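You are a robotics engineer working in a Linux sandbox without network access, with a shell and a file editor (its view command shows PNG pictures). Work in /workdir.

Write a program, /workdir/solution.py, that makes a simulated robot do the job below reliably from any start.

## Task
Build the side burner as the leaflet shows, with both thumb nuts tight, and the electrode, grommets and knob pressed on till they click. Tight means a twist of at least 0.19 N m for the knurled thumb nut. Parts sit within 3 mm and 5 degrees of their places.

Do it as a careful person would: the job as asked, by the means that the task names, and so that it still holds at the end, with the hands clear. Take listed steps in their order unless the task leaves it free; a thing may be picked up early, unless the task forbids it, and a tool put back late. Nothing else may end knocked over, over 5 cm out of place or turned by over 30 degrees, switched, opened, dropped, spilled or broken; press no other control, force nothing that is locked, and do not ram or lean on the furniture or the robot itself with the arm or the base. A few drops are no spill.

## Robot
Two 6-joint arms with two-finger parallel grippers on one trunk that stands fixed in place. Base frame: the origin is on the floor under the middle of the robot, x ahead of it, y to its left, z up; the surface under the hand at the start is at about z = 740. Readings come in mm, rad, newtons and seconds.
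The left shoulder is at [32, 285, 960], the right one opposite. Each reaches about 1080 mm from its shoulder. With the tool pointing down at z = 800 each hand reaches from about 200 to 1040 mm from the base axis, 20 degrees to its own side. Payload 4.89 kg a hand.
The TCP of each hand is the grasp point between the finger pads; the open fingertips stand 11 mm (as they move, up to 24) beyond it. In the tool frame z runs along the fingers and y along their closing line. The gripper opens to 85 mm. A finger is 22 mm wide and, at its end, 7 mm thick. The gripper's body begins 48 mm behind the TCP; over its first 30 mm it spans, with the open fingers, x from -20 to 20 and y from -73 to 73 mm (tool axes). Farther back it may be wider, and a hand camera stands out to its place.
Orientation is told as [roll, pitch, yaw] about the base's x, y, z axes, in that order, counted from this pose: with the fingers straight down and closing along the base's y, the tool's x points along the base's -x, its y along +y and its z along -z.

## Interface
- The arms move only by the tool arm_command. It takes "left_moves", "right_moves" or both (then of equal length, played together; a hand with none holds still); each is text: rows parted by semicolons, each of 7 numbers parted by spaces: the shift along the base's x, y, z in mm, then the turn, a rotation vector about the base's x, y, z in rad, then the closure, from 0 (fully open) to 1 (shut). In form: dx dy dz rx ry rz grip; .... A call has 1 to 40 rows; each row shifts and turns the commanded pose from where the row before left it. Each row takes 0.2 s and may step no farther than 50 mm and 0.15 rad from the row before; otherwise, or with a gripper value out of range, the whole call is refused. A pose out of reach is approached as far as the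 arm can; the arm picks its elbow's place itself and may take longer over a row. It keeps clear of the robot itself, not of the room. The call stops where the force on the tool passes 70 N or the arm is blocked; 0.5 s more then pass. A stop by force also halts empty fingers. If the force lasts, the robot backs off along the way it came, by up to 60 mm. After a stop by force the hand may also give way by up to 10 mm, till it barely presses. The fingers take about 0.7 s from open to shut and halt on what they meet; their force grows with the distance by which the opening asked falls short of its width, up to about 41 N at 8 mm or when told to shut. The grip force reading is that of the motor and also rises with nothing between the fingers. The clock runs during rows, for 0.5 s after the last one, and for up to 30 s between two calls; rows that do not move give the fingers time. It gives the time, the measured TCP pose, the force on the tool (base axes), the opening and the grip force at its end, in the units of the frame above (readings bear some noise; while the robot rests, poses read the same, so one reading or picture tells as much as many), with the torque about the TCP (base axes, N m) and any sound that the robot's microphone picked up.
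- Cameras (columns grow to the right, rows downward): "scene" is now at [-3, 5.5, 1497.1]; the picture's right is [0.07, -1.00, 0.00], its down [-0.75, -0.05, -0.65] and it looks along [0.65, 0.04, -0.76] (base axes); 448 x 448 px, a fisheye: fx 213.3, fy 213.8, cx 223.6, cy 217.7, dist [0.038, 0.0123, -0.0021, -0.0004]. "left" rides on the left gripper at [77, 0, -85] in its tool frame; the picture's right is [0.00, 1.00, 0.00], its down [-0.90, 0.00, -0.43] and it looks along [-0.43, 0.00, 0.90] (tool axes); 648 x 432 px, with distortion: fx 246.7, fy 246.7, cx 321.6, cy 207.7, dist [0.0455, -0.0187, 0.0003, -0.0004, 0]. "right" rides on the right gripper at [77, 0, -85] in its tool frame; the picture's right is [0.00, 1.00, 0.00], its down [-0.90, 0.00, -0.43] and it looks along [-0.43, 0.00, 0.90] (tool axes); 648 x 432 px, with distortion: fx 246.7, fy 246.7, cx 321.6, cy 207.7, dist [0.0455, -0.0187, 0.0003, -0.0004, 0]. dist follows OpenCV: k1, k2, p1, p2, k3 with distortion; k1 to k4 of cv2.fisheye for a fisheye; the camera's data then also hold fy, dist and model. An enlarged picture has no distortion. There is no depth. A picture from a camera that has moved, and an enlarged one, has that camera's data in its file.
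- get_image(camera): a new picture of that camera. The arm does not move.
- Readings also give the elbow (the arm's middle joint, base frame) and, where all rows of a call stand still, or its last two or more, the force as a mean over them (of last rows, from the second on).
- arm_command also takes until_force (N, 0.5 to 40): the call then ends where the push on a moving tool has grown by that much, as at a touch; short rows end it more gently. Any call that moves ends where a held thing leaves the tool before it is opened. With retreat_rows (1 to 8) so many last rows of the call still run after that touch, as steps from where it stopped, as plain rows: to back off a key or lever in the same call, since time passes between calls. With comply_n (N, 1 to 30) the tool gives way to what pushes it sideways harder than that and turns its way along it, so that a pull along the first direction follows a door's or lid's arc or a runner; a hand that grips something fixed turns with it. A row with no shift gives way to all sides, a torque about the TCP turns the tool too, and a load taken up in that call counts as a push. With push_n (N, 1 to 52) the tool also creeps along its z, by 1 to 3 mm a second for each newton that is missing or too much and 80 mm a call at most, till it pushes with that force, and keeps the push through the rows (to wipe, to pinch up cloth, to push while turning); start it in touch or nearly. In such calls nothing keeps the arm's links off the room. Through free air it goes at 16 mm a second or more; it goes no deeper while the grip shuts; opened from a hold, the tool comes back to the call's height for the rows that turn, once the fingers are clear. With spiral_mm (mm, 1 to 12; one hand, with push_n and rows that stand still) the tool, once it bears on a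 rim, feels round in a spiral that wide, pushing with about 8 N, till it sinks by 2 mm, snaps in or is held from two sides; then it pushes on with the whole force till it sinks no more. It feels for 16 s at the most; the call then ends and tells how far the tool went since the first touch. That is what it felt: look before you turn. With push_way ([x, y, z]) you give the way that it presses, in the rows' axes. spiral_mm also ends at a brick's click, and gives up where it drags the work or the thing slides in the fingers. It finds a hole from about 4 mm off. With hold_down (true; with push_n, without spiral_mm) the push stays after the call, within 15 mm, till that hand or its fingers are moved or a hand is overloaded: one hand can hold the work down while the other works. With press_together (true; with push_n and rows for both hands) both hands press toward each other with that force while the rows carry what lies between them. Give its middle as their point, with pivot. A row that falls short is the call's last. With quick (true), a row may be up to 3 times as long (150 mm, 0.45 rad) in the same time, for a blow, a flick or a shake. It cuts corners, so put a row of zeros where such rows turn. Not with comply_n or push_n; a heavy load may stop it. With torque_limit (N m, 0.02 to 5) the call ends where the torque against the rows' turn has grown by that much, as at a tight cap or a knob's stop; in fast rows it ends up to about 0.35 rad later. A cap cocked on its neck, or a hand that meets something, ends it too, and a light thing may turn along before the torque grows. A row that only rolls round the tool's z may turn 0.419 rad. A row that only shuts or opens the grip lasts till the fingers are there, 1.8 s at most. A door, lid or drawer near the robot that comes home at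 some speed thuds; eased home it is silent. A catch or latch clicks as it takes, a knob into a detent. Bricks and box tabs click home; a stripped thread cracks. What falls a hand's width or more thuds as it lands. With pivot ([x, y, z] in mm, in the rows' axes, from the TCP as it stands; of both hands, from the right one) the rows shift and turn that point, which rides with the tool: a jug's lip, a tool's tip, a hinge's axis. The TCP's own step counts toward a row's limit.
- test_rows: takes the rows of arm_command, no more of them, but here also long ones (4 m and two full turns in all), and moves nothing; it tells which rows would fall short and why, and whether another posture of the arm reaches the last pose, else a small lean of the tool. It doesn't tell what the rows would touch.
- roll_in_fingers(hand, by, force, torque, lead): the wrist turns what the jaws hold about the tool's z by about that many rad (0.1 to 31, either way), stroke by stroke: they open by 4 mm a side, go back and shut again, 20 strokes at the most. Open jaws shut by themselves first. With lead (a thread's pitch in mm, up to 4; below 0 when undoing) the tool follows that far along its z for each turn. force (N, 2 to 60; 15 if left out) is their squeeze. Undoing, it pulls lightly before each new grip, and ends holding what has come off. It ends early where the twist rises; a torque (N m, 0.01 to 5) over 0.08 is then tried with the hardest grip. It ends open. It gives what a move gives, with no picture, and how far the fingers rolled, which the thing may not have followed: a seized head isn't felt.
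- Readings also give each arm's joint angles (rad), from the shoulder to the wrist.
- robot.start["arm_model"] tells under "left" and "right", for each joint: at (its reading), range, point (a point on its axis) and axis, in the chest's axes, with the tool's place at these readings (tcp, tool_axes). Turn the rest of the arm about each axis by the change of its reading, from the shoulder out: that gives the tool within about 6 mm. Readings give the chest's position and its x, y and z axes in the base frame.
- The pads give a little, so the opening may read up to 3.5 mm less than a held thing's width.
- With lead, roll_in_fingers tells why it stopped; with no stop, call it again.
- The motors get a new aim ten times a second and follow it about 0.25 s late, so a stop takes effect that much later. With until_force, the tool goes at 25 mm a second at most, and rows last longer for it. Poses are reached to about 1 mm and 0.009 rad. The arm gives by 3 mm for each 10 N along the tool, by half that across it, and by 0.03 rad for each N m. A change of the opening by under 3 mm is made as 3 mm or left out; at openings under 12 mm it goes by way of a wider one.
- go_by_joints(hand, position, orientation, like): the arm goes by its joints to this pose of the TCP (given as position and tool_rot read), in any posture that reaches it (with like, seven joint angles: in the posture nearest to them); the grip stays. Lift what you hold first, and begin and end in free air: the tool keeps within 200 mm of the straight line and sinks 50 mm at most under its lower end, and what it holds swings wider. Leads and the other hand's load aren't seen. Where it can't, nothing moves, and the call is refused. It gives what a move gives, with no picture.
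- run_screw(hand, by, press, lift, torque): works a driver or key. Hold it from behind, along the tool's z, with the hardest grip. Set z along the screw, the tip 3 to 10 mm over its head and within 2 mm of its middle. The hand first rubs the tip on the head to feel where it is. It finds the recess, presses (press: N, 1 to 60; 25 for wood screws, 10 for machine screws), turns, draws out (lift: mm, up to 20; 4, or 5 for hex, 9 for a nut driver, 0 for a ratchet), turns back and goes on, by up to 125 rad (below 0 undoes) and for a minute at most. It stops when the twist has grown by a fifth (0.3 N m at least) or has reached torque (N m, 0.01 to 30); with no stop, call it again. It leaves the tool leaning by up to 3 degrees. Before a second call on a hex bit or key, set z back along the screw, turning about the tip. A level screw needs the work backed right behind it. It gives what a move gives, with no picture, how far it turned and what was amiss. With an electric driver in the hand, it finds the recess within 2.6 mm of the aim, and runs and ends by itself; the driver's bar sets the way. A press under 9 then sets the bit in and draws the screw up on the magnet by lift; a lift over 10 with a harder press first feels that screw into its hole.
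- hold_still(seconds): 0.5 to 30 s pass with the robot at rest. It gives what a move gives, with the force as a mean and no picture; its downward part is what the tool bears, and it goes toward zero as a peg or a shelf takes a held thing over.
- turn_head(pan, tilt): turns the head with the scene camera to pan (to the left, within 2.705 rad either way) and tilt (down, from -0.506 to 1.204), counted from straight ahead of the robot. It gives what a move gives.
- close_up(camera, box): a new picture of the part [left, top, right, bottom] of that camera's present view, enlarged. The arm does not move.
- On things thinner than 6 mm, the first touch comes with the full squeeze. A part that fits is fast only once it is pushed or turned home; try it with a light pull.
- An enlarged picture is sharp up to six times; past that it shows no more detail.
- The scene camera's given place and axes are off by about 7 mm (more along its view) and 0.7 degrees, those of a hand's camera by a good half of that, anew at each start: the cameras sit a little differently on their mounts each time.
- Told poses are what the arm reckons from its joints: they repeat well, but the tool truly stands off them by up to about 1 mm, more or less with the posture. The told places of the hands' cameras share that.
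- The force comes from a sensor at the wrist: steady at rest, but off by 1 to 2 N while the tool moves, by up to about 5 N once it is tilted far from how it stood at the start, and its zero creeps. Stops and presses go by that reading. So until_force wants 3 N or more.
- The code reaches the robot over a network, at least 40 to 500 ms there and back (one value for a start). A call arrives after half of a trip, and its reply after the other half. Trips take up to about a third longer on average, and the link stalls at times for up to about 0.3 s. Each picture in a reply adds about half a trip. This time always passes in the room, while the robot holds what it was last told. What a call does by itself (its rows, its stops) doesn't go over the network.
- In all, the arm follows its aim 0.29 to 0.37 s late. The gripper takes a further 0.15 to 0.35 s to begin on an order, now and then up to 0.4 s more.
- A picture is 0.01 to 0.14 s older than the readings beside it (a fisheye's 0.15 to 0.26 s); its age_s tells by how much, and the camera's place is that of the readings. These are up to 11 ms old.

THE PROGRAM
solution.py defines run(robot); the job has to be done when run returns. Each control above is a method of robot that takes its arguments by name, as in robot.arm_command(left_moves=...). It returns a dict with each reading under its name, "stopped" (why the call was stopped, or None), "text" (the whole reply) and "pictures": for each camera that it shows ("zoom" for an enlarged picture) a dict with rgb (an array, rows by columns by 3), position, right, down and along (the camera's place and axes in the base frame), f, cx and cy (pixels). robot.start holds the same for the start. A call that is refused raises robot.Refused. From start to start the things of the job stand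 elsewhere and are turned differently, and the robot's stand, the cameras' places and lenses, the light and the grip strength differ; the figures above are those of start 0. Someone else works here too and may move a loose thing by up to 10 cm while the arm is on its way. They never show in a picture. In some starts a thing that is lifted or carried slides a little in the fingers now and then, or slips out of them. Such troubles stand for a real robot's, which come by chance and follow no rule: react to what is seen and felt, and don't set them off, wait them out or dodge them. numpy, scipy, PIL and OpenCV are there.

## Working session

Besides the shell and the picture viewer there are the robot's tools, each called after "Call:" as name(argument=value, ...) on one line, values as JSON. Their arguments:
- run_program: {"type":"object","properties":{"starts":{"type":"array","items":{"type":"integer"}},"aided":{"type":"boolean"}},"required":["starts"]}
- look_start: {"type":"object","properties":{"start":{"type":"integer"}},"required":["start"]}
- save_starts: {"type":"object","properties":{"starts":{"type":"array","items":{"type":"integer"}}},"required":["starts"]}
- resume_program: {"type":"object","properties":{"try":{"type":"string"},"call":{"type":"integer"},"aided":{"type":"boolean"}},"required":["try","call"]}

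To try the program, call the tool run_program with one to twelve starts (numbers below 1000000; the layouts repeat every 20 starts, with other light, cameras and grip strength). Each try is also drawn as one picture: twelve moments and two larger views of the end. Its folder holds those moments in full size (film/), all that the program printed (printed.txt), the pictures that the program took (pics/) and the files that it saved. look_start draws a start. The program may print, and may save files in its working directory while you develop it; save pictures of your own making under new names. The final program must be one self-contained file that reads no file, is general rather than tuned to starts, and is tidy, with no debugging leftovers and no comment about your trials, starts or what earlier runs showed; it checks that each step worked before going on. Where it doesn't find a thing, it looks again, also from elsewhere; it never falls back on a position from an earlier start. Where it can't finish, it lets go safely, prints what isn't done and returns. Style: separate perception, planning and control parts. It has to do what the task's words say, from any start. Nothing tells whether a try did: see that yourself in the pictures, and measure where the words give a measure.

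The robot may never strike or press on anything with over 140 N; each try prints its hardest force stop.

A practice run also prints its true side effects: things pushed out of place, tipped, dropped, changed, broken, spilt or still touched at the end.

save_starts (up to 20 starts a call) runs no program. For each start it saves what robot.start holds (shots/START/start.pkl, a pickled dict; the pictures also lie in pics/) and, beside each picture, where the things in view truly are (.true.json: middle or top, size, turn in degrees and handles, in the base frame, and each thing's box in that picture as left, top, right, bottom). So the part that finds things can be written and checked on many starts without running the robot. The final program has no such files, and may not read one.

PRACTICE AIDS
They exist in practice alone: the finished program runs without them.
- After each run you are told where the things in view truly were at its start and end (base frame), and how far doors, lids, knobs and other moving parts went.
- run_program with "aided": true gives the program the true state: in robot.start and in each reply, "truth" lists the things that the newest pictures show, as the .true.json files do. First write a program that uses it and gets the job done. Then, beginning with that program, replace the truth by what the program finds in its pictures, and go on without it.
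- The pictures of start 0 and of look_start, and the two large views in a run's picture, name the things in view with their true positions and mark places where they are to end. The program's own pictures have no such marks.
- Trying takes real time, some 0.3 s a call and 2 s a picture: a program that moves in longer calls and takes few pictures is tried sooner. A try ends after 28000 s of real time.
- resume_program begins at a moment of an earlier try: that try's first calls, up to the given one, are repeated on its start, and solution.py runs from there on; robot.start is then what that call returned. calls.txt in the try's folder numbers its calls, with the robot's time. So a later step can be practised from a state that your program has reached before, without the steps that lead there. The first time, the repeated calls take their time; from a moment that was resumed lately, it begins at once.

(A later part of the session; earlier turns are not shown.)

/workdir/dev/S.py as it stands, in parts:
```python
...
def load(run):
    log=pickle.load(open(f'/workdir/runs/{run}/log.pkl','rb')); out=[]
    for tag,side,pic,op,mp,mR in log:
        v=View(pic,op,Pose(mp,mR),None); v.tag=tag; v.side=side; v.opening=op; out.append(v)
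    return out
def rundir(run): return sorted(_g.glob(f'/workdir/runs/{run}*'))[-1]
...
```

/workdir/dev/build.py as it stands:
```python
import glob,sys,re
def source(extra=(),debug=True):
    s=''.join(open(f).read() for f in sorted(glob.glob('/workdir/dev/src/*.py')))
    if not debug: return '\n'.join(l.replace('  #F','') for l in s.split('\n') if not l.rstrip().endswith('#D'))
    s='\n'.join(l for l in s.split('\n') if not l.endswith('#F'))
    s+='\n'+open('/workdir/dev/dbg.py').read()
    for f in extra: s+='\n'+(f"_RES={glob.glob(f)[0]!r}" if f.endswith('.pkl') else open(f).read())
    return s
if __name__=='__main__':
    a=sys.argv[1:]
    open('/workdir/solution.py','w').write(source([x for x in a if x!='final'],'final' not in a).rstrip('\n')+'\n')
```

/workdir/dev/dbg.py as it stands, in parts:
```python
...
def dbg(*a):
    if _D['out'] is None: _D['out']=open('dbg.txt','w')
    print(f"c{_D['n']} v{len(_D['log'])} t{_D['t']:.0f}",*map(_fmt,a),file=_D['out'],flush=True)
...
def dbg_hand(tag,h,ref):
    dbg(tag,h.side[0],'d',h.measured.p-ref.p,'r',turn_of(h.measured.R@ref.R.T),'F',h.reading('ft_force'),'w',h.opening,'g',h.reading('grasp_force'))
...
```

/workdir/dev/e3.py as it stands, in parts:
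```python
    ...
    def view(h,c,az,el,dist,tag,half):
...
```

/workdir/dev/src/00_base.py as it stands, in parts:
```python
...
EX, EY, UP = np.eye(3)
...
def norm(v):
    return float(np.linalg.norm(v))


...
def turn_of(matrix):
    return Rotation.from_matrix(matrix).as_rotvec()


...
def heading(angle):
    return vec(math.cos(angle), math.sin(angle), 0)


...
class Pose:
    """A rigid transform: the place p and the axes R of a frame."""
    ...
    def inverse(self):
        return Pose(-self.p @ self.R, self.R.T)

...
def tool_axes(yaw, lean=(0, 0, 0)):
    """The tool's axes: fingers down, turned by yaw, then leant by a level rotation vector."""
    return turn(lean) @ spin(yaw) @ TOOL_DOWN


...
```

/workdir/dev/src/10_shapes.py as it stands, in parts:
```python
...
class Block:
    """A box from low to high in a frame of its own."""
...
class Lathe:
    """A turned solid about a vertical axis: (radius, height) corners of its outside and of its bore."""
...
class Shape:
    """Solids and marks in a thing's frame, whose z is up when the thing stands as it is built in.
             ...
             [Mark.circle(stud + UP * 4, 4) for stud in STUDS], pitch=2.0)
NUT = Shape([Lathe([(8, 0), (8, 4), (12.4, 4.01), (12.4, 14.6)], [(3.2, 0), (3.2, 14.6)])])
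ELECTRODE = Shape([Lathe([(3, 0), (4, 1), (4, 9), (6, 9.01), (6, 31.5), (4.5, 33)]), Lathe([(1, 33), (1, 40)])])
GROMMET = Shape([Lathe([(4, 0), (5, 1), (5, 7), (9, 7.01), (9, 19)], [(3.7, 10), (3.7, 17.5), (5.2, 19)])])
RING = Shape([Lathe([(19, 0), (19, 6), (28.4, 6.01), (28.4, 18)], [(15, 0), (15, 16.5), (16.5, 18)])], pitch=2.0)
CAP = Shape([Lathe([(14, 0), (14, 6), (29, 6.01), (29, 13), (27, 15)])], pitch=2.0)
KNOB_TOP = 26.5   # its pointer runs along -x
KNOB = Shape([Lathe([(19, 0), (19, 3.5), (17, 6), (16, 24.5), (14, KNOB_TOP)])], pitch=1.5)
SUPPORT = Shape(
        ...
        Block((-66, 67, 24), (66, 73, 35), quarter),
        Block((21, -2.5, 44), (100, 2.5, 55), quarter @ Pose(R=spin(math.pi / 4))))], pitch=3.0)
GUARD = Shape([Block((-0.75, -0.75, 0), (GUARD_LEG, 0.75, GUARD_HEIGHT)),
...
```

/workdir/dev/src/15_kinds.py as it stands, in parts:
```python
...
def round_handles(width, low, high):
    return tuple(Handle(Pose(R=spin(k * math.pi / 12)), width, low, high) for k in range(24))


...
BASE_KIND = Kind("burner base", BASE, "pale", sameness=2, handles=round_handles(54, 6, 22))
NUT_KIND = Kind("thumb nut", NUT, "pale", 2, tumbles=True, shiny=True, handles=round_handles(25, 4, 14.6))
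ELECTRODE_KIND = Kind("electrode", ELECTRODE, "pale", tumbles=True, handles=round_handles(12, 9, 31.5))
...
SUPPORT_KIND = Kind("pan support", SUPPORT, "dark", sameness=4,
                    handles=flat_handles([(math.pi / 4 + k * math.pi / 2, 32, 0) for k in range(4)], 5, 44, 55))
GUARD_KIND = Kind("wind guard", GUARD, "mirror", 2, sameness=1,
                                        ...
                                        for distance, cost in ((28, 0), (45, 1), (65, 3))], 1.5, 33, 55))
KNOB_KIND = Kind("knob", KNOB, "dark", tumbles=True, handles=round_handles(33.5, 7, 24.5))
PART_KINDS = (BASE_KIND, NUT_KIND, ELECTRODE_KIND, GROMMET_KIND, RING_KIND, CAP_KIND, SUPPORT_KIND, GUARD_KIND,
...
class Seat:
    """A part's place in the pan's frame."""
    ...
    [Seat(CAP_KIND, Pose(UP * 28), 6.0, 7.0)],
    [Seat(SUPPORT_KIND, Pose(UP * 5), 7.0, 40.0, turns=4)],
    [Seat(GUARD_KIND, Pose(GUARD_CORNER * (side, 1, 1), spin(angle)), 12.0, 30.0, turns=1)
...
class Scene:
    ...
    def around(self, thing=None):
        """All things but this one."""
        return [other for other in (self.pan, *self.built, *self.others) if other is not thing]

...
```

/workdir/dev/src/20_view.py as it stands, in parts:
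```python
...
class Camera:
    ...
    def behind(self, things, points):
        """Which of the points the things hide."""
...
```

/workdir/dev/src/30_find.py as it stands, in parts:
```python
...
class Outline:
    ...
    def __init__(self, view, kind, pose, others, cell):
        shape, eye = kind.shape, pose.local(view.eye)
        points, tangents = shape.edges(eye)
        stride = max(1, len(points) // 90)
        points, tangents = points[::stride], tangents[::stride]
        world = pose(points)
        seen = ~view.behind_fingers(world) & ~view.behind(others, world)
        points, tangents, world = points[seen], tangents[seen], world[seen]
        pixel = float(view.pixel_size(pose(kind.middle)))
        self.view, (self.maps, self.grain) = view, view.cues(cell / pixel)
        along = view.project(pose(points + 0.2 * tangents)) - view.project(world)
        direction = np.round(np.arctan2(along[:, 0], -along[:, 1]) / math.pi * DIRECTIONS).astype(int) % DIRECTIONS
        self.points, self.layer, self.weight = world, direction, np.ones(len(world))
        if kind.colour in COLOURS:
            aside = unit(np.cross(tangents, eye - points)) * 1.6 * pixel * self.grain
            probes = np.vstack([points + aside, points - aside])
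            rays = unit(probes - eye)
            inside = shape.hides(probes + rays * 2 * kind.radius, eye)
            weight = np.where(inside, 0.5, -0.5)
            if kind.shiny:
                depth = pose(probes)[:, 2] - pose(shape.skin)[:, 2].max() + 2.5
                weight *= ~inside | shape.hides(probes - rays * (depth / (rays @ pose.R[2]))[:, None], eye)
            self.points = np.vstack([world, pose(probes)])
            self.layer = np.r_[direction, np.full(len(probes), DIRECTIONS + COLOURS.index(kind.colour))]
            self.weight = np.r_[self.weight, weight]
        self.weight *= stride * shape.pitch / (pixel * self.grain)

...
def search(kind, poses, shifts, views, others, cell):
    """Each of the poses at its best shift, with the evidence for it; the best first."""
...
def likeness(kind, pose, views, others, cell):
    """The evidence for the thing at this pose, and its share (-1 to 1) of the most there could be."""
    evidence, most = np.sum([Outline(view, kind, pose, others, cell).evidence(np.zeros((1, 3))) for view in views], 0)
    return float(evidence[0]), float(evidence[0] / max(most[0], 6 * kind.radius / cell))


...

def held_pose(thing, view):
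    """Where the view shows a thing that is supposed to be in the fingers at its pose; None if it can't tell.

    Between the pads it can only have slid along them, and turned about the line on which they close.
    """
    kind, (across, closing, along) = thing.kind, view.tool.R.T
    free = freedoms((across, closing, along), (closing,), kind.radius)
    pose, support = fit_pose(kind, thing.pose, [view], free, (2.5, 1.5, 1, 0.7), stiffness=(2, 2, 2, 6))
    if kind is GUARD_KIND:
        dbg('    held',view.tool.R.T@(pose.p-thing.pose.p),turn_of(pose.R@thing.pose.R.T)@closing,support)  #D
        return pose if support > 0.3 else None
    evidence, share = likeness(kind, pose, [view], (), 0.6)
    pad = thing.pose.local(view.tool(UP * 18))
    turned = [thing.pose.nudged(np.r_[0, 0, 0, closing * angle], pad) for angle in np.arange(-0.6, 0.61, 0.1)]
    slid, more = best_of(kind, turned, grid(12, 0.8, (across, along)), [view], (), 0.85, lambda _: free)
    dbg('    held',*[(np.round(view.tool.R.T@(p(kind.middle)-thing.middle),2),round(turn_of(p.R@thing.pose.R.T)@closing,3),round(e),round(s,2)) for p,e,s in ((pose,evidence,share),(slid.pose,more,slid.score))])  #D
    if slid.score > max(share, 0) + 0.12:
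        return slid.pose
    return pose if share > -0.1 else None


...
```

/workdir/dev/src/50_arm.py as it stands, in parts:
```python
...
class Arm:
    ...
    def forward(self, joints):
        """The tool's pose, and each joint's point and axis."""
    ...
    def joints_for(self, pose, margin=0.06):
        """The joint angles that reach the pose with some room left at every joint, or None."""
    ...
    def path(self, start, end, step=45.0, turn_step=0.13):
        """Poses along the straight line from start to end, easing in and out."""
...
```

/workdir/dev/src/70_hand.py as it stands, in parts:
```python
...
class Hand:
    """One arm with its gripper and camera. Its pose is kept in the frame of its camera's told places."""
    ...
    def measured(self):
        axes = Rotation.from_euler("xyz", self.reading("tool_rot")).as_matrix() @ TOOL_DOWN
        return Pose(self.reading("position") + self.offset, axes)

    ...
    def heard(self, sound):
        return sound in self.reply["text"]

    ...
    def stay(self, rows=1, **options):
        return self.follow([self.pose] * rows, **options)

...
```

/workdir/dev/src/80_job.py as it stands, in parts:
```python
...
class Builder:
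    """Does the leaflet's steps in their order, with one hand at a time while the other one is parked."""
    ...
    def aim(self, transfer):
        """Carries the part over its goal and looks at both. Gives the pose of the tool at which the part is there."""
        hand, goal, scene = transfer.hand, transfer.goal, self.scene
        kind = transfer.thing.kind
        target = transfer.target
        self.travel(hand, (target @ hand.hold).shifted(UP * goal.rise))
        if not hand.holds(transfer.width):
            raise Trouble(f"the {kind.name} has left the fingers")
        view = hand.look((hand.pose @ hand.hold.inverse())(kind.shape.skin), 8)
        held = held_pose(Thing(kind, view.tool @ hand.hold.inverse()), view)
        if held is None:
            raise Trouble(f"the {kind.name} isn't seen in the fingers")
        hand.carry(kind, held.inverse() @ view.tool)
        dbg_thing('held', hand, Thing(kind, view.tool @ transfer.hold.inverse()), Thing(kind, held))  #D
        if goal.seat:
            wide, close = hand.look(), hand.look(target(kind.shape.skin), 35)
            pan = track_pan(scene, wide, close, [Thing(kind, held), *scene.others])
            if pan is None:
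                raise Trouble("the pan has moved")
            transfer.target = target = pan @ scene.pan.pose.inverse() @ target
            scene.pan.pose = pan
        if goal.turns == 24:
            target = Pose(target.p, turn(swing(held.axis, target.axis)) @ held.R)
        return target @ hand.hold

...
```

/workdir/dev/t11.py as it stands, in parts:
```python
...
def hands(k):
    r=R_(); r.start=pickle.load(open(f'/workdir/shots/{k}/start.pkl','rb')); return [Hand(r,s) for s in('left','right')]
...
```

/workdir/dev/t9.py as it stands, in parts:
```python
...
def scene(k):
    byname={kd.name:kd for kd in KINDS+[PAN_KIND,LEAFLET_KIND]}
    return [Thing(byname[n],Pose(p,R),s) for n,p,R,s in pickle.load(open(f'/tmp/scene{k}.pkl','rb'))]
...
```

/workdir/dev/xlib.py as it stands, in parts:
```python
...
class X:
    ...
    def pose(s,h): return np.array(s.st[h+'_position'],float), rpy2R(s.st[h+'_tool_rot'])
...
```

View /workdir/pics/m.png

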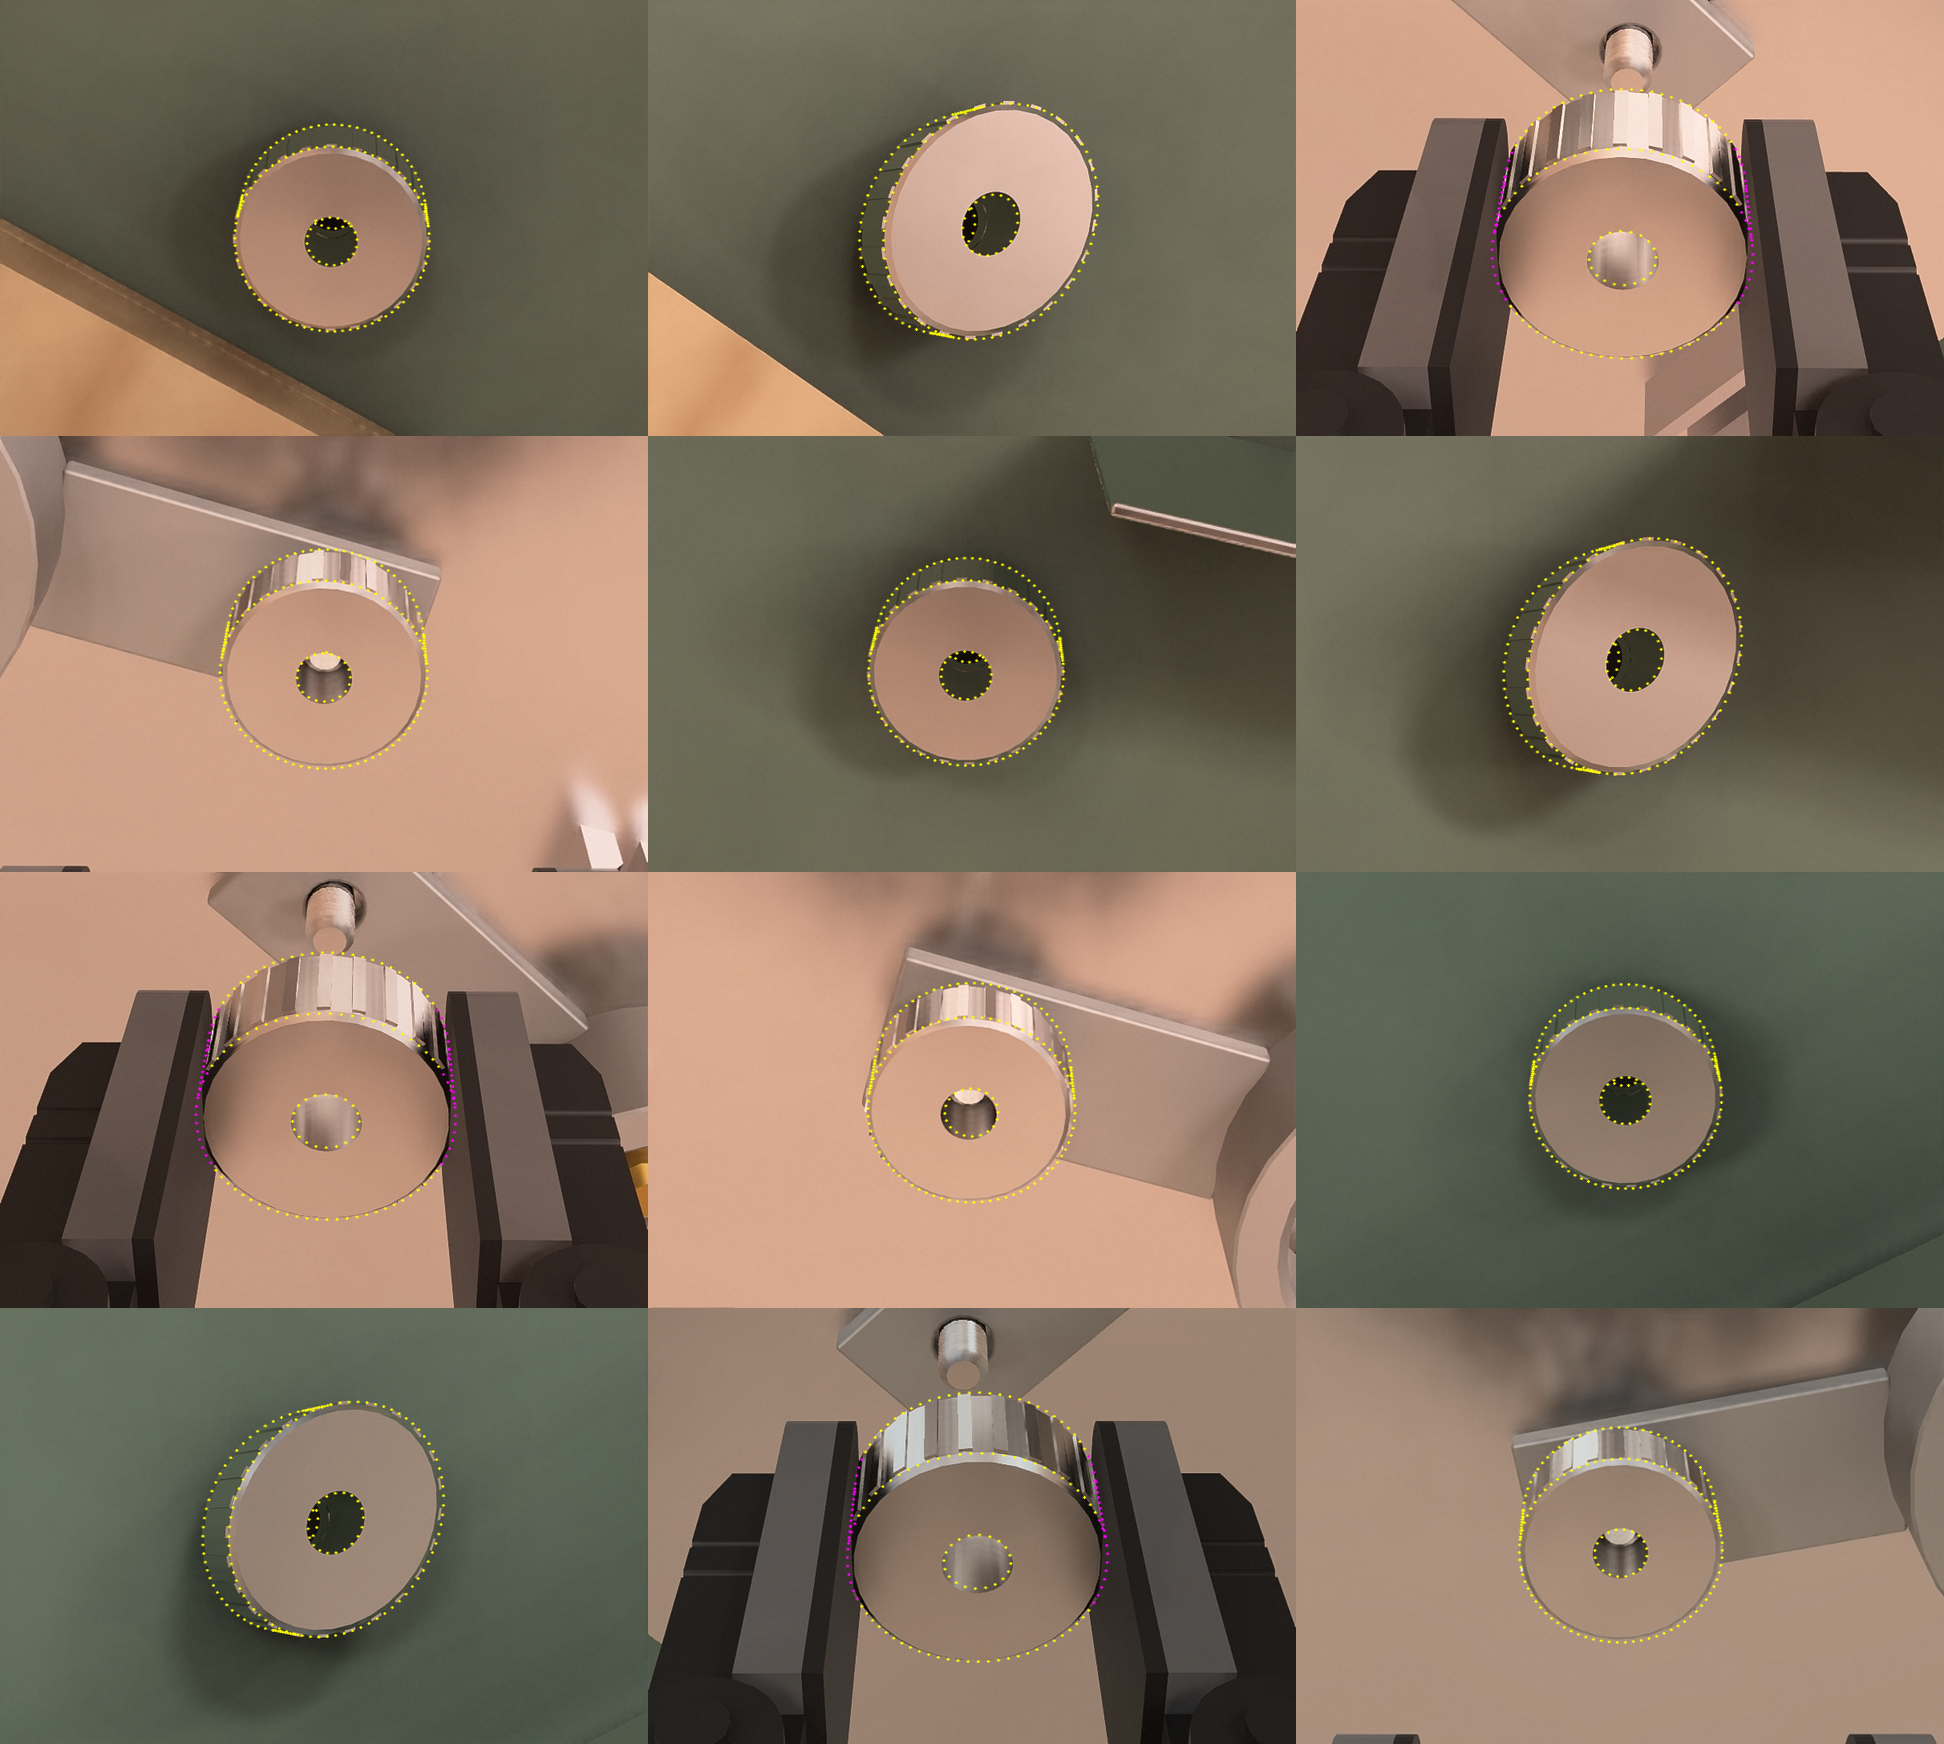

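```bash
cd /workdir/dev; python - <<'EOF'
p='src/10_shapes.py'; s=open(p).read()
s=s.replace("NUT = Shape([Lathe([(8, 0), (8, 4), (12.4, 4.01), (12.4, 14.6)], [(3.2, 0), (3.2, 14.6)])])","NUT = Shape([Lathe([(8, 0), (8, 4), (12.1, 4.01), (12.1, 14), (11.3, 15)], [(3.3, 0), (3.3, 15)])])")
s=s.replace("KNOB_TOP = 26.5 ","KNOB_TOP = 26.3 ")
s=s.replace("Lathe([(19, 0), (19, 3.5), (17, 6), (16, 24.5), (14, KNOB_TOP)])","Lathe([(19.3, 0), (19.9, 4), (18.2, 6), (17.1, 24), (15.1, KNOB_TOP)])")
s=s.replace("Lathe([(19, 0), (19, 6), (28.4, 6.01), (28.4, 18)]","Lathe([(19, 0), (19, 6), (28.6, 6.01), (28.9, 18)]")
s=s.replace("Block((21, -2.5, 44), (100, 2.5, 55)","Block((21, -2.7, 44), (100, 2.7, 55)")
open(p,'w').write(s)
p='src/15_kinds.py'; s=open(p).read()
s=s.replace("round_handles(25, 4, 14.6)","round_handles(24.5, 4, 14.5)")
s=s.replace("round_handles(33.5, 7, 24.5)","round_handles(38, 5, 24)")
s=s.replace("for k in range(4)], 5, 44, 55)","for k in range(4)], 6, 44, 55)")
s=s.replace("Seat(SUPPORT_KIND, Pose(UP * 5), 7.0","Seat(SUPPORT_KIND, Pose(UP * 4.5), 7.5")
open(p,'w').write(s)
p='src/30_find.py'; s=open(p).read()
s=s.replace("""            if kind.shiny:
""","""            weight *= ~view.behind([other for other in others if other.kind.colour == kind.colour],
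                                   pose(probes + rays * 250))
            if kind.shiny:
""")
s=s.replace("def held_pose(thing, view):","def held_pose(thing, view, others):")
s=s.replace("""likeness(kind, pose, [view], (), 0.6)""","likeness(kind, pose, [view], others, 0.6)").replace("[view], (), 0.85,","[view], others, 0.85,")
open(p,'w').write(s)
p='src/80_job.py'; s=open(p).read()
s=s.replace("view.tool @ hand.hold.inverse()), view)","view.tool @ hand.hold.inverse()), view, scene.around())")
open(p,'w').write(s)
EOF
cat > x1.py <<'EOF'
def _fix(self, hand, seat, home):
    down=[0.,0.,-1.]
    def still(tag):
        hand.reply=hand.robot.hold_still(seconds=1.0); dbg_hand(tag,hand,home)
    if hand.measured.p[2]-home.p[2]>seat.depth-2:
        hand.stay(2, push_n=10.0, push_way=down, spiral_mm=3.0); dbg_hand('spiral',hand,home); still('s')
    for f in (10,15,20,25,30,36):
        hand.stay(5, push_n=f, push_way=down); dbg_hand(f'push{f}',hand,home); snap=hand.heard('snap'); still('s')
        if snap: break
    hand.stay(5, push_n=36, push_way=down); dbg_hand(f'push36',hand,home); still('s'); still('s')
    try:
        hand.stay(5, push_n=36, push_way=down, comply_n=2); dbg_hand(f'push36 comply',hand,home); still('s')
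    except Exception as e: dbg(str(e))
Builder.fix=_fix
EOF
python build.py x1.py '/workdir/runs/015_start7/state_316.pkl'
```

```text
(no output)
```

Call:
resume_program(try="015_start7", call=316, aided=true)

```text
start 7: the program ran to its end; ended at 933 s after 31 calls; force stops 0; side effects: none; picture: runs/016_start7/film.png
truly, at the start (base frame, mm): side burner pan middle [636.0, 61.0, 773.0], turned -93.0 degrees; burner base middle [388.0, 283.0, 751.0], turned -20.0 degrees; brass flame ring middle [550.0, 334.0, 749.0], turned -12.0 degrees; burner cap middle [567.0, 458.0, 747.0], turned 172.0 degrees; pan support middle [687.0, 312.0, 767.0], turned 10.0 degrees; wind guard middle [701.0, -174.0, 767.0], turned -88.0 degrees; wind guard middle [700.0, -355.0, 767.0], turned -90.0 degrees; red grommet middle [369.0, -215.0, 749.0], turned 105.0 degrees; red grommet middle [412.0, -262.0, 749.0], turned 12.0 degrees; red grommet middle [405.0, -408.0, 749.0], turned -70.0 degrees; red grommet middle [369.0, -286.0, 749.0], turned -57.0 degrees; white electrode middle [559.0, -444.0, 746.0], turned 158.0 degrees; small black knob middle [794.0, -343.0, 753.0], turned 111.0 degrees; knurled thumb nut middle [786.0, -229.0, 747.0], turned 77.0 degrees; knurled thumb nut middle [479.0, -168.0, 747.0], turned -119.0 degrees; small parts board middle [559.0, -261.0, 753.0], turned -90.0 degrees
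truly, at the end (base frame, mm): side burner pan middle [635.0, 61.0, 773.0], turned -93.0 degrees; burner base middle [655.0, 51.0, 801.0], turned -93.0 degrees; brass flame ring middle [655.0, 50.0, 815.0], turned -29.0 degrees; burner cap middle [655.0, 51.0, 825.0], turned 139.0 degrees; pan support middle [655.0, 51.0, 822.0], turned -3.0 degrees; wind guard middle [699.0, -14.0, 817.0], turned 177.0 degrees; wind guard middle [706.0, 111.0, 817.0], turned -93.0 degrees; red grommet middle [588.0, 124.0, 793.0], turned 109.0 degrees; red grommet middle [581.0, -16.0, 793.0], turned 20.0 degrees; red grommet middle [721.0, -23.0, 793.0], turned -57.0 degrees; white electrode middle [611.0, 53.0, 801.0], turned -147.0 degrees; small black knob middle [534.0, -19.0, 807.0], turned -92.0 degrees; knurled thumb nut middle [652.0, -11.0, 801.0], turned 92.0 degrees; knurled thumb nut middle [658.0, 113.0, 801.0], turned -118.0 degrees; gas valve middle [566.0, -764.0, 793.0], turned -94.0 degrees; gas valve middle [566.0, -828.0, 793.0], turned -90.0 degrees
```

```bash
cd /workdir/dev; ./lg 016
```

```text
c320 v2 t878 studied r knob [794.4 -342.4 753.1] moved [1.1 -0.3 0.0] tilt 0. yaw 111.4 s 0.453 TRUE [-0.4 -0.6 -0.1] 0 111. (740. 767.)
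c320 v2 t878 == transfer knob right cost 3.961 grasp [794.4 -342.4 768.9] (-0.15 [0.0 0.0 0.0]) put [534.8 -17.9 821.9] (2.571 [0.0 0.0 0.0]) seat
c322 v3 t882     confirm [0.1 -0.1 0.0] 0.47 0.48
c324 v3 t888 gripped r d [-0.0975 -0.2 0.2] r [-0.00275 -0.00463 -0.0108] F [-1.0 -0.9 -1.5] w 38.4 g [32.8]
c327 v4 t896     held ([-0.4 0.1 0.7] 0.016 543 0.4) ([-0.5 0.2 0.9] 0.018 563 0.41)
c327 v4 t896 held r knob [533.6 -16.8 842.3] moved [-0.4 0.0946 -0.7] tilt 0.6 yaw -93.2 s 1. TRUE [-0.6 -0.2 -0.3] 0 -93. (829. 856.)
c329 v6 t896     pan [-0.5 -0.4 0.0] 0. 0.54 [0.02 0.0 0.0] 0.7
c331 v7 t899 over r d [-0.4 -0.5 26.2] r [-0.00227 -0.00354 -0.0] F [-1.0 -0.6 -1.8] w 38.4 g [32.8]
c332 v7 t903    ~ arm_ until_force=5.0 stopped in row 17 (right hand): FORCE
c332 v7 t903 touched r d [0.3 0.4 1.2] r [-0.00227 -0.00354 -0.0] F [-1.0 -1.2 -0.3] w 38.4 g [32.3]
c333 v7 t905 push10 r d [0.5 0.4 0.9] r [-0.00125 0.00175 -0.0] F [-4.1 -3.2 10.5] w 38.4 g [32.5]
c334 v7 t907 s r d [0.5 0.4 0.9] r [-0.00125 0.00175 -0.0] F [-3.7 -3.2 10.7] w 38.4 g [32.7]
c335 v7 t909 push15 r d [0.5 0.4 0.8] r [-0.00125 0.00175 -0.0] F [-5.3 -3.9 15.1] w 38.4 g [32.8]
c336 v7 t910 s r d [0.5 0.4 0.8] r [-0.00125 0.00175 -0.0] F [-5.2 -4.0 15.0] w 38.4 g [32.6]
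c337 v7 t912    ~ arm_ push_n=20 heard: snap
c337 v7 t912 push20 r d [0.2 -0.00754 -0.4] r [-0.00155 0.00314 -0.00206] F [-5.9 -4.0 20.0] w 38.4 g [33.2]
c338 v7 t914 s r d [0.2 -0.00754 -0.4] r [-0.00155 0.00314 -0.00206] F [-5.7 -4.3 19.9] w 38.4 g [32.6]
c339 v7 t916 push36 r d [0.6 -0.4 -10.2] r [-0.00611 -0.00582 -0.0] F [-10.0 -9.4 31.5] w 38.4 g [32.7]
c340 v7 t917 s r d [0.6 -0.4 -10.2] r [-0.00611 -0.00582 -0.0] F [-10.0 -9.3 31.6] w 38.4 g [33.0]
c341 v7 t919 s r d [0.6 -0.4 -10.2] r [-0.00611 -0.00582 -0.0] F [-10.0 -9.0 31.7] w 38.4 g [33.0]
c342 v7 t921 push36 comply r d [0.5 -0.5 -10.2] r [-0.00437 -0.0105 -0.0] F [-0.7 0.0 35.9] w 38.4 g [33.0]
c343 v7 t922 s r d [0.5 -0.5 -10.2] r [-0.00437 -0.0105 -0.0] F [-0.9 -0.1 35.8] w 38.4 g [32.6]
c344 v7 t925    ~ arm_ heard: pop
c346 v8 t927 built r knob [534.4 -18.4 806.2] moved [0.0 0.0 0.0] tilt 0. yaw -92.7 s 1. TRUE [-0.4 -0.6 0.8] 0 -92. (794. 821.)
c347 v8 t933 end real 939.019
```

```bash
cd /workdir/dev; cat > x2.py <<'EOF'
def run(robot):
    rng=np.random.default_rng(int(robot.start['left_position'][0]*10)); out=[]
    for side in ('left','right'):
        h=Hand(robot,side); s=h.arm.side
        n=0
        while n<260:
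            lean=rng.choice([0,0.3,0.52,1.05,1.1,1.1]); 
            pose=Pose((rng.uniform(300,750),s*rng.uniform(-290,600),rng.uniform(760,900)),tool_axes(rng.uniform(-3.1,3.1),heading(rng.uniform(-3.2,3.2))*lean))
            j=h.arm.joints_for(pose)
            if j is None: continue
            n+=1
            mid=Pose(pose.p+UP*60,pose.R)
            poses=h.arm.path(h.pose,mid,120,0.4)+[pose]; prev=h.pose; rows=[]
            for p in poses:
                rows.append(' '.join(f'{x:.4f}' for x in (*(p.p-prev.p),*turn_of(p.R@prev.R.T),0))); prev=p
            try: t=robot.test_rows(**{side+'_moves':';'.join(rows)})['text']
            except Exception as e: t='EXC '+str(e)
            out.append((side,pose.p,pose.R,len(rows),t))
    pickle.dump(out,open('reach.pkl','wb'))
EOF
python build.py x2.py
```

```text
(no output)
```

Call:
run_program(starts=[16], aided=true)

```text
start 16: the program ran to its end; ended at 197 s after 520 calls; force stops 0; side effects: none; picture: runs/017_start16/film.png
truly, at the start (base frame, mm): side burner pan middle [653.0, 100.0, 773.0], turned 174.0 degrees; burner base middle [554.0, 355.0, 751.0], turned -111.0 degrees; brass flame ring middle [412.0, 332.0, 749.0], turned -150.0 degrees; burner cap middle [647.0, 558.0, 747.0], turned 93.0 degrees; pan support middle [755.0, 388.0, 767.0], turned -97.0 degrees; wind guard middle [892.0, -200.0, 767.0], turned 85.0 degrees; wind guard middle [829.0, -342.0, 767.0], turned 5.0 degrees; red grommet middle [788.0, -84.0, 749.0], turned 65.0 degrees; red grommet middle [716.0, -390.0, 749.0], turned -41.0 degrees; red grommet middle [454.0, -200.0, 749.0], turned -46.0 degrees; red grommet middle [495.0, -249.0, 749.0], turned -97.0 degrees; white electrode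 middle [459.0, 4.0, 746.0], turned 11.0 degrees; small black knob middle [562.0, -394.0, 753.0], turned -150.0 degrees; knurled thumb nut middle [520.0, -159.0, 747.0], turned -81.0 degrees; knurled thumb nut middle [687.0, -252.0, 747.0], turned -92.0 degrees; small parts board middle [609.0, -211.0, 753.0], turned -90.0 degrees
truly, at the end (base frame, mm): side burner pan middle [653.0, 100.0, 773.0], turned 174.0 degrees; burner base middle [554.0, 355.0, 751.0], turned -111.0 degrees; brass flame ring middle [412.0, 332.0, 749.0], turned -150.0 degrees; burner cap middle [647.0, 558.0, 747.0], turned 93.0 degrees; pan support middle [755.0, 388.0, 767.0], turned -97.0 degrees; wind guard middle [892.0, -200.0, 767.0], turned 85.0 degrees; wind guard middle [829.0, -342.0, 767.0], turned 5.0 degrees; red grommet middle [788.0, -84.0, 749.0], turned 65.0 degrees; red grommet middle [716.0, -390.0, 749.0], turned -41.0 degrees; red grommet middle [454.0, -200.0, 749.0], turned -46.0 degrees; red grommet middle [495.0, -249.0, 749.0], turned -97.0 degrees; white electrode middle [459.0, 4.0, 746.0], turned 11.0 degrees; small black knob middle [562.0, -394.0, 753.0], turned -150.0 degrees; knurled thumb nut middle [520.0, -159.0, 747.0], turned -81.0 degrees; knurled thumb nut middle [687.0, -252.0, 747.0], turned -92.0 degrees; small parts board middle [609.0, -211.0, 753.0], turned -90.0 degrees
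```

```bash
cd /workdir/dev; cat > t13.py <<'EOF'
from t11 import *
import collections,re
H={h.side:h for h in hands(16)}
D=pickle.load(open(rundir('017')+'/reach.pkl','rb'))
print(collections.Counter(re.sub(r'[\d.]+','#',t)[:110] for *_,t in D).most_common(8))
bad=[];good=[]
for side,p,R,n,t in D:
    arm=H[side].arm; pose=Pose(p,R); j=arm.joints_for(pose); tool,pts,_=arm.forward(j)
    last=re.search(rf'row {n}\b',t) is not None and 'short' in t
    (bad if last else good).append((side,pose,j,pts,t))
print(len(bad),len(good))
for side,pose,j,pts,t in bad[:40]: print(side[0],pose.p.round(),pose(UP*-242).round(),pts[3].round(),j.round(1),re.findall(r': ([^;]*); short',t)[-1:])
EOF
python t13.py
```

```text
[('every row is in reach', 492), ("left hand would fall short: row #, # (row #: the arm would meet the robot's body; short by # mm and # rad; no ", 4), ('right hand would fall short: row #, #, #, # (row #: the arm would meet the other arm; short by # mm and # rad;', 4), ("right hand would fall short: row #, #, # (row #: the arm would meet the robot's body; short by # mm and # rad;", 3), ("right hand would fall short: row #, # (row #: the arm would meet the robot's body; short by # mm and # rad; no", 3), ('right hand would fall short: row #, #, # (row #: the arm would meet the other arm; short by # mm and # rad; no', 2), ('right hand would fall short: row #, #, # (row #: the arm would meet the other arm; short by # mm and # rad; an', 2), ("right hand would fall short: row # (row #: the arm would meet the robot's body; short by # mm and # rad; no cl", 2)]
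4 516
l [ 648. -251.  884.] [ 648. -251. 1126.] [ 654.  -90. 1127.] [ 0.7  1.2  0.4  1.6  1.6 -1.1] ['row 7 (row 7: the arm would meet the other arm']
r [447. 206. 765.] [237. 191. 886.] [314.  66. 818.] [ 1.1  1.1  1.6  3.4  2.4 -2.2] ["row 12 (row 12: the arm would meet the robot's body"]
r [442. -27. 785.] [226. -38. 895.] [ 281. -167.  814.] [ 0.8  1.   2.2  4.1  2.2 -0.4] ["row 7 (row 7: the arm would meet the robot's body"]
r [ 552. -475.  803.] [ 343. -527.  912.] [ 200. -560.  843.] [-0.8  1.   2.6  4.3  0.7  2.9] ["row 14 (row 14: the arm would meet the robot's body"]
```

```bash
cd /workdir/dev; cat > t13.py <<'EOF'
from t11 import *
import collections,re
H={h.side:h for h in hands(16)}
D=pickle.load(open(rundir('017')+'/reach.pkl','rb'))
rows=[]
for side,p,R,n,t in D:
    arm=H[side].arm; pose=Pose(p,R); j=arm.joints_for(pose); tool,pts,_=arm.forward(j)
    m=re.search(r'short: row ([\d, ]+)',t); last=bool(m) and n in [int(x) for x in m[1].replace(',',' ').split()]
    if 'other arm' in t: continue
    w=pose(UP*-242); rows.append((min(norm(w[:2]),norm(pts[3][:2])),side[0],last,bool(m),w.round(),pts[3].round(),j.round(1),re.findall(r': ([^;]*); short',t)[-1:] ))
rows.sort(key=lambda r:r[0])
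for k,r in enumerate(rows):
    if k<22 or r[2]: print(round(r[0]),*r[1:-1],r[-1] and r[-1][0][-20:])
EOF
python t13.py
```

```text
130 l False False [ 97.  87. 958.] [174. 207. 882.] [1.  0.8 2.5 4.1 2.3 2.8] []
158 r False False [155.  33. 961.] [236. -83. 884.] [1.1 0.8 2.2 3.8 2.3 0.9] []
172 r False False [164. -51. 996.] [ 239. -163.  908.] [0.9 0.7 2.3 4.1 1.7 0.3] []
179 r False False [ 179.    3. 1010.] [ 256. -110.  925.] [1.  0.6 2.2 3.9 1.9 0.5] []
205 r False False [190. -77. 977.] [ 227. -225.  925.] [ 0.8  0.6  2.5  3.6  2.6 -2.4] []
225 l True True [ 193. -114.  876.] [282. -11. 789.] [1.1 1.1 1.8 3.9 2.  2.6] eet the robot's body
230 r True True [226. -38. 895.] [ 281. -167.  814.] [ 0.8  1.   2.2  4.1  2.2 -0.4] eet the robot's body
232 r True True [129. 213. 972.] [218.  79. 956.] [ 1.3  0.8  1.8  2.7  2.6 -2. ] eet the robot's body
265 l False False [ 265.   11. 1009.] [297. 161. 959.] [ 0.8  0.5  2.3  3.3  1.6 -1.7] []
265 r False False [ 264.  -27. 1007.] [ 320. -151.  920.] [ 0.8  0.7  2.2  3.9  1.9 -1.2] []
270 r False False [ 251.  -99. 1107.] [ 251. -260. 1107.] [ 0.7 -0.1  2.4  2.4  2.1 -0.3] []
271 r False False [228. 147. 981.] [294.   7. 935.] [ 1.1  0.7  1.9  3.1  1.8 -2.3] []
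282 r False False [ 257. -116. 1007.] [ 260. -269.  958.] [0.6 0.4 2.5 3.5 1.5 0. ] []
282 l False False [ 239. -150.  984.] [298.  -1. 968.] [1.  0.7 1.9 2.7 2.1 2.2] []
282 l False False [282. -10. 951.] [308. 147. 923.] [0.8 0.6 2.2 3.1 2.6 1.5] []
287 l False False [ 284.   42. 1026.] [296. 201. 999.] [0.7 0.4 2.3 3.  1.4 0.6] []
290 r False False [273.  98. 946.] [349. -14. 857.] [0.9 0.9 1.8 3.8 1.5 2.8] []
291 r False False [ 279.   82. 1020.] [346. -39. 936.] [ 0.9  0.7  1.9  3.6  1.1 -1.7] []
294 l False False [ 243. -165.  996.] [312. -30. 939.] [ 1.   0.8  1.8  3.2  2.6 -2.1] []
294 r False False [ 290.   50. 1102.] [ 329.  -99. 1053.] [ 0.9  0.4  2.   2.9  1.5 -2.7] []
296 l False False [ 218. -200. 1048.] [ 291.  -60. 1012.] [ 1.1  0.7  1.7  2.8  1.9 -1.3] []
301 l False False [ 261. -148.  891.] [333. -24. 816.] [1.  1.  1.7 3.6 2.4 1.1] []
304 r True True [237. 191. 886.] [314.  66. 818.] [ 1.1  1.1  1.6  3.4  2.4 -2.2] eet the robot's body
318 r True True [190. 299. 915.] [274. 162. 931.] [1.2 0.9 1.4 2.2 2.6 0.7] eet the robot's body
332 l True True [325. -66. 942.] [357.  87. 901.] [ 0.8  0.8  2.   3.2  2.6 -1.7] eet the robot's body
390 r True True [379. -89. 885.] [ 354. -249.  893.] [ 0.5  0.7  2.3  2.9  2.7 -1.6] eet the robot's body
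391 l True True [ 314. -270.  970.] [ 372. -119.  962.] [1.  0.9 1.4 2.4 2.7 0.5] eet the robot's body
393 r True True [252. 354. 902.] [330. 214. 924.] [ 1.2  1.1  1.1  2.   2.7 -2.5] eet the robot's body
595 r True True [ 343. -527.  912.] [ 200. -560.  843.] [-0.8  1.   2.6  4.3  0.7  2.9] eet the robot's body
623 r True True [ 609. -159.  927.] [ 543. -304.  900.] [ 0.2  0.8  1.8  2.9  2.7 -1.8] eet the robot's body
661 l True True [584. 324. 917.] [490. 444. 969.] [-0.1  0.6  2.   2.1  2.6  1. ] eet the robot's body
679 r True True [ 678. -158.  922.] [ 608. -302.  902.] [0.2 0.9 1.6 2.7 2.7 1. ] eet the robot's body
767 l True True [701. 390. 987.] [582. 499. 992.] [-0.2  0.7  1.7  2.4  2.6 -2.6] eet the robot's body
```

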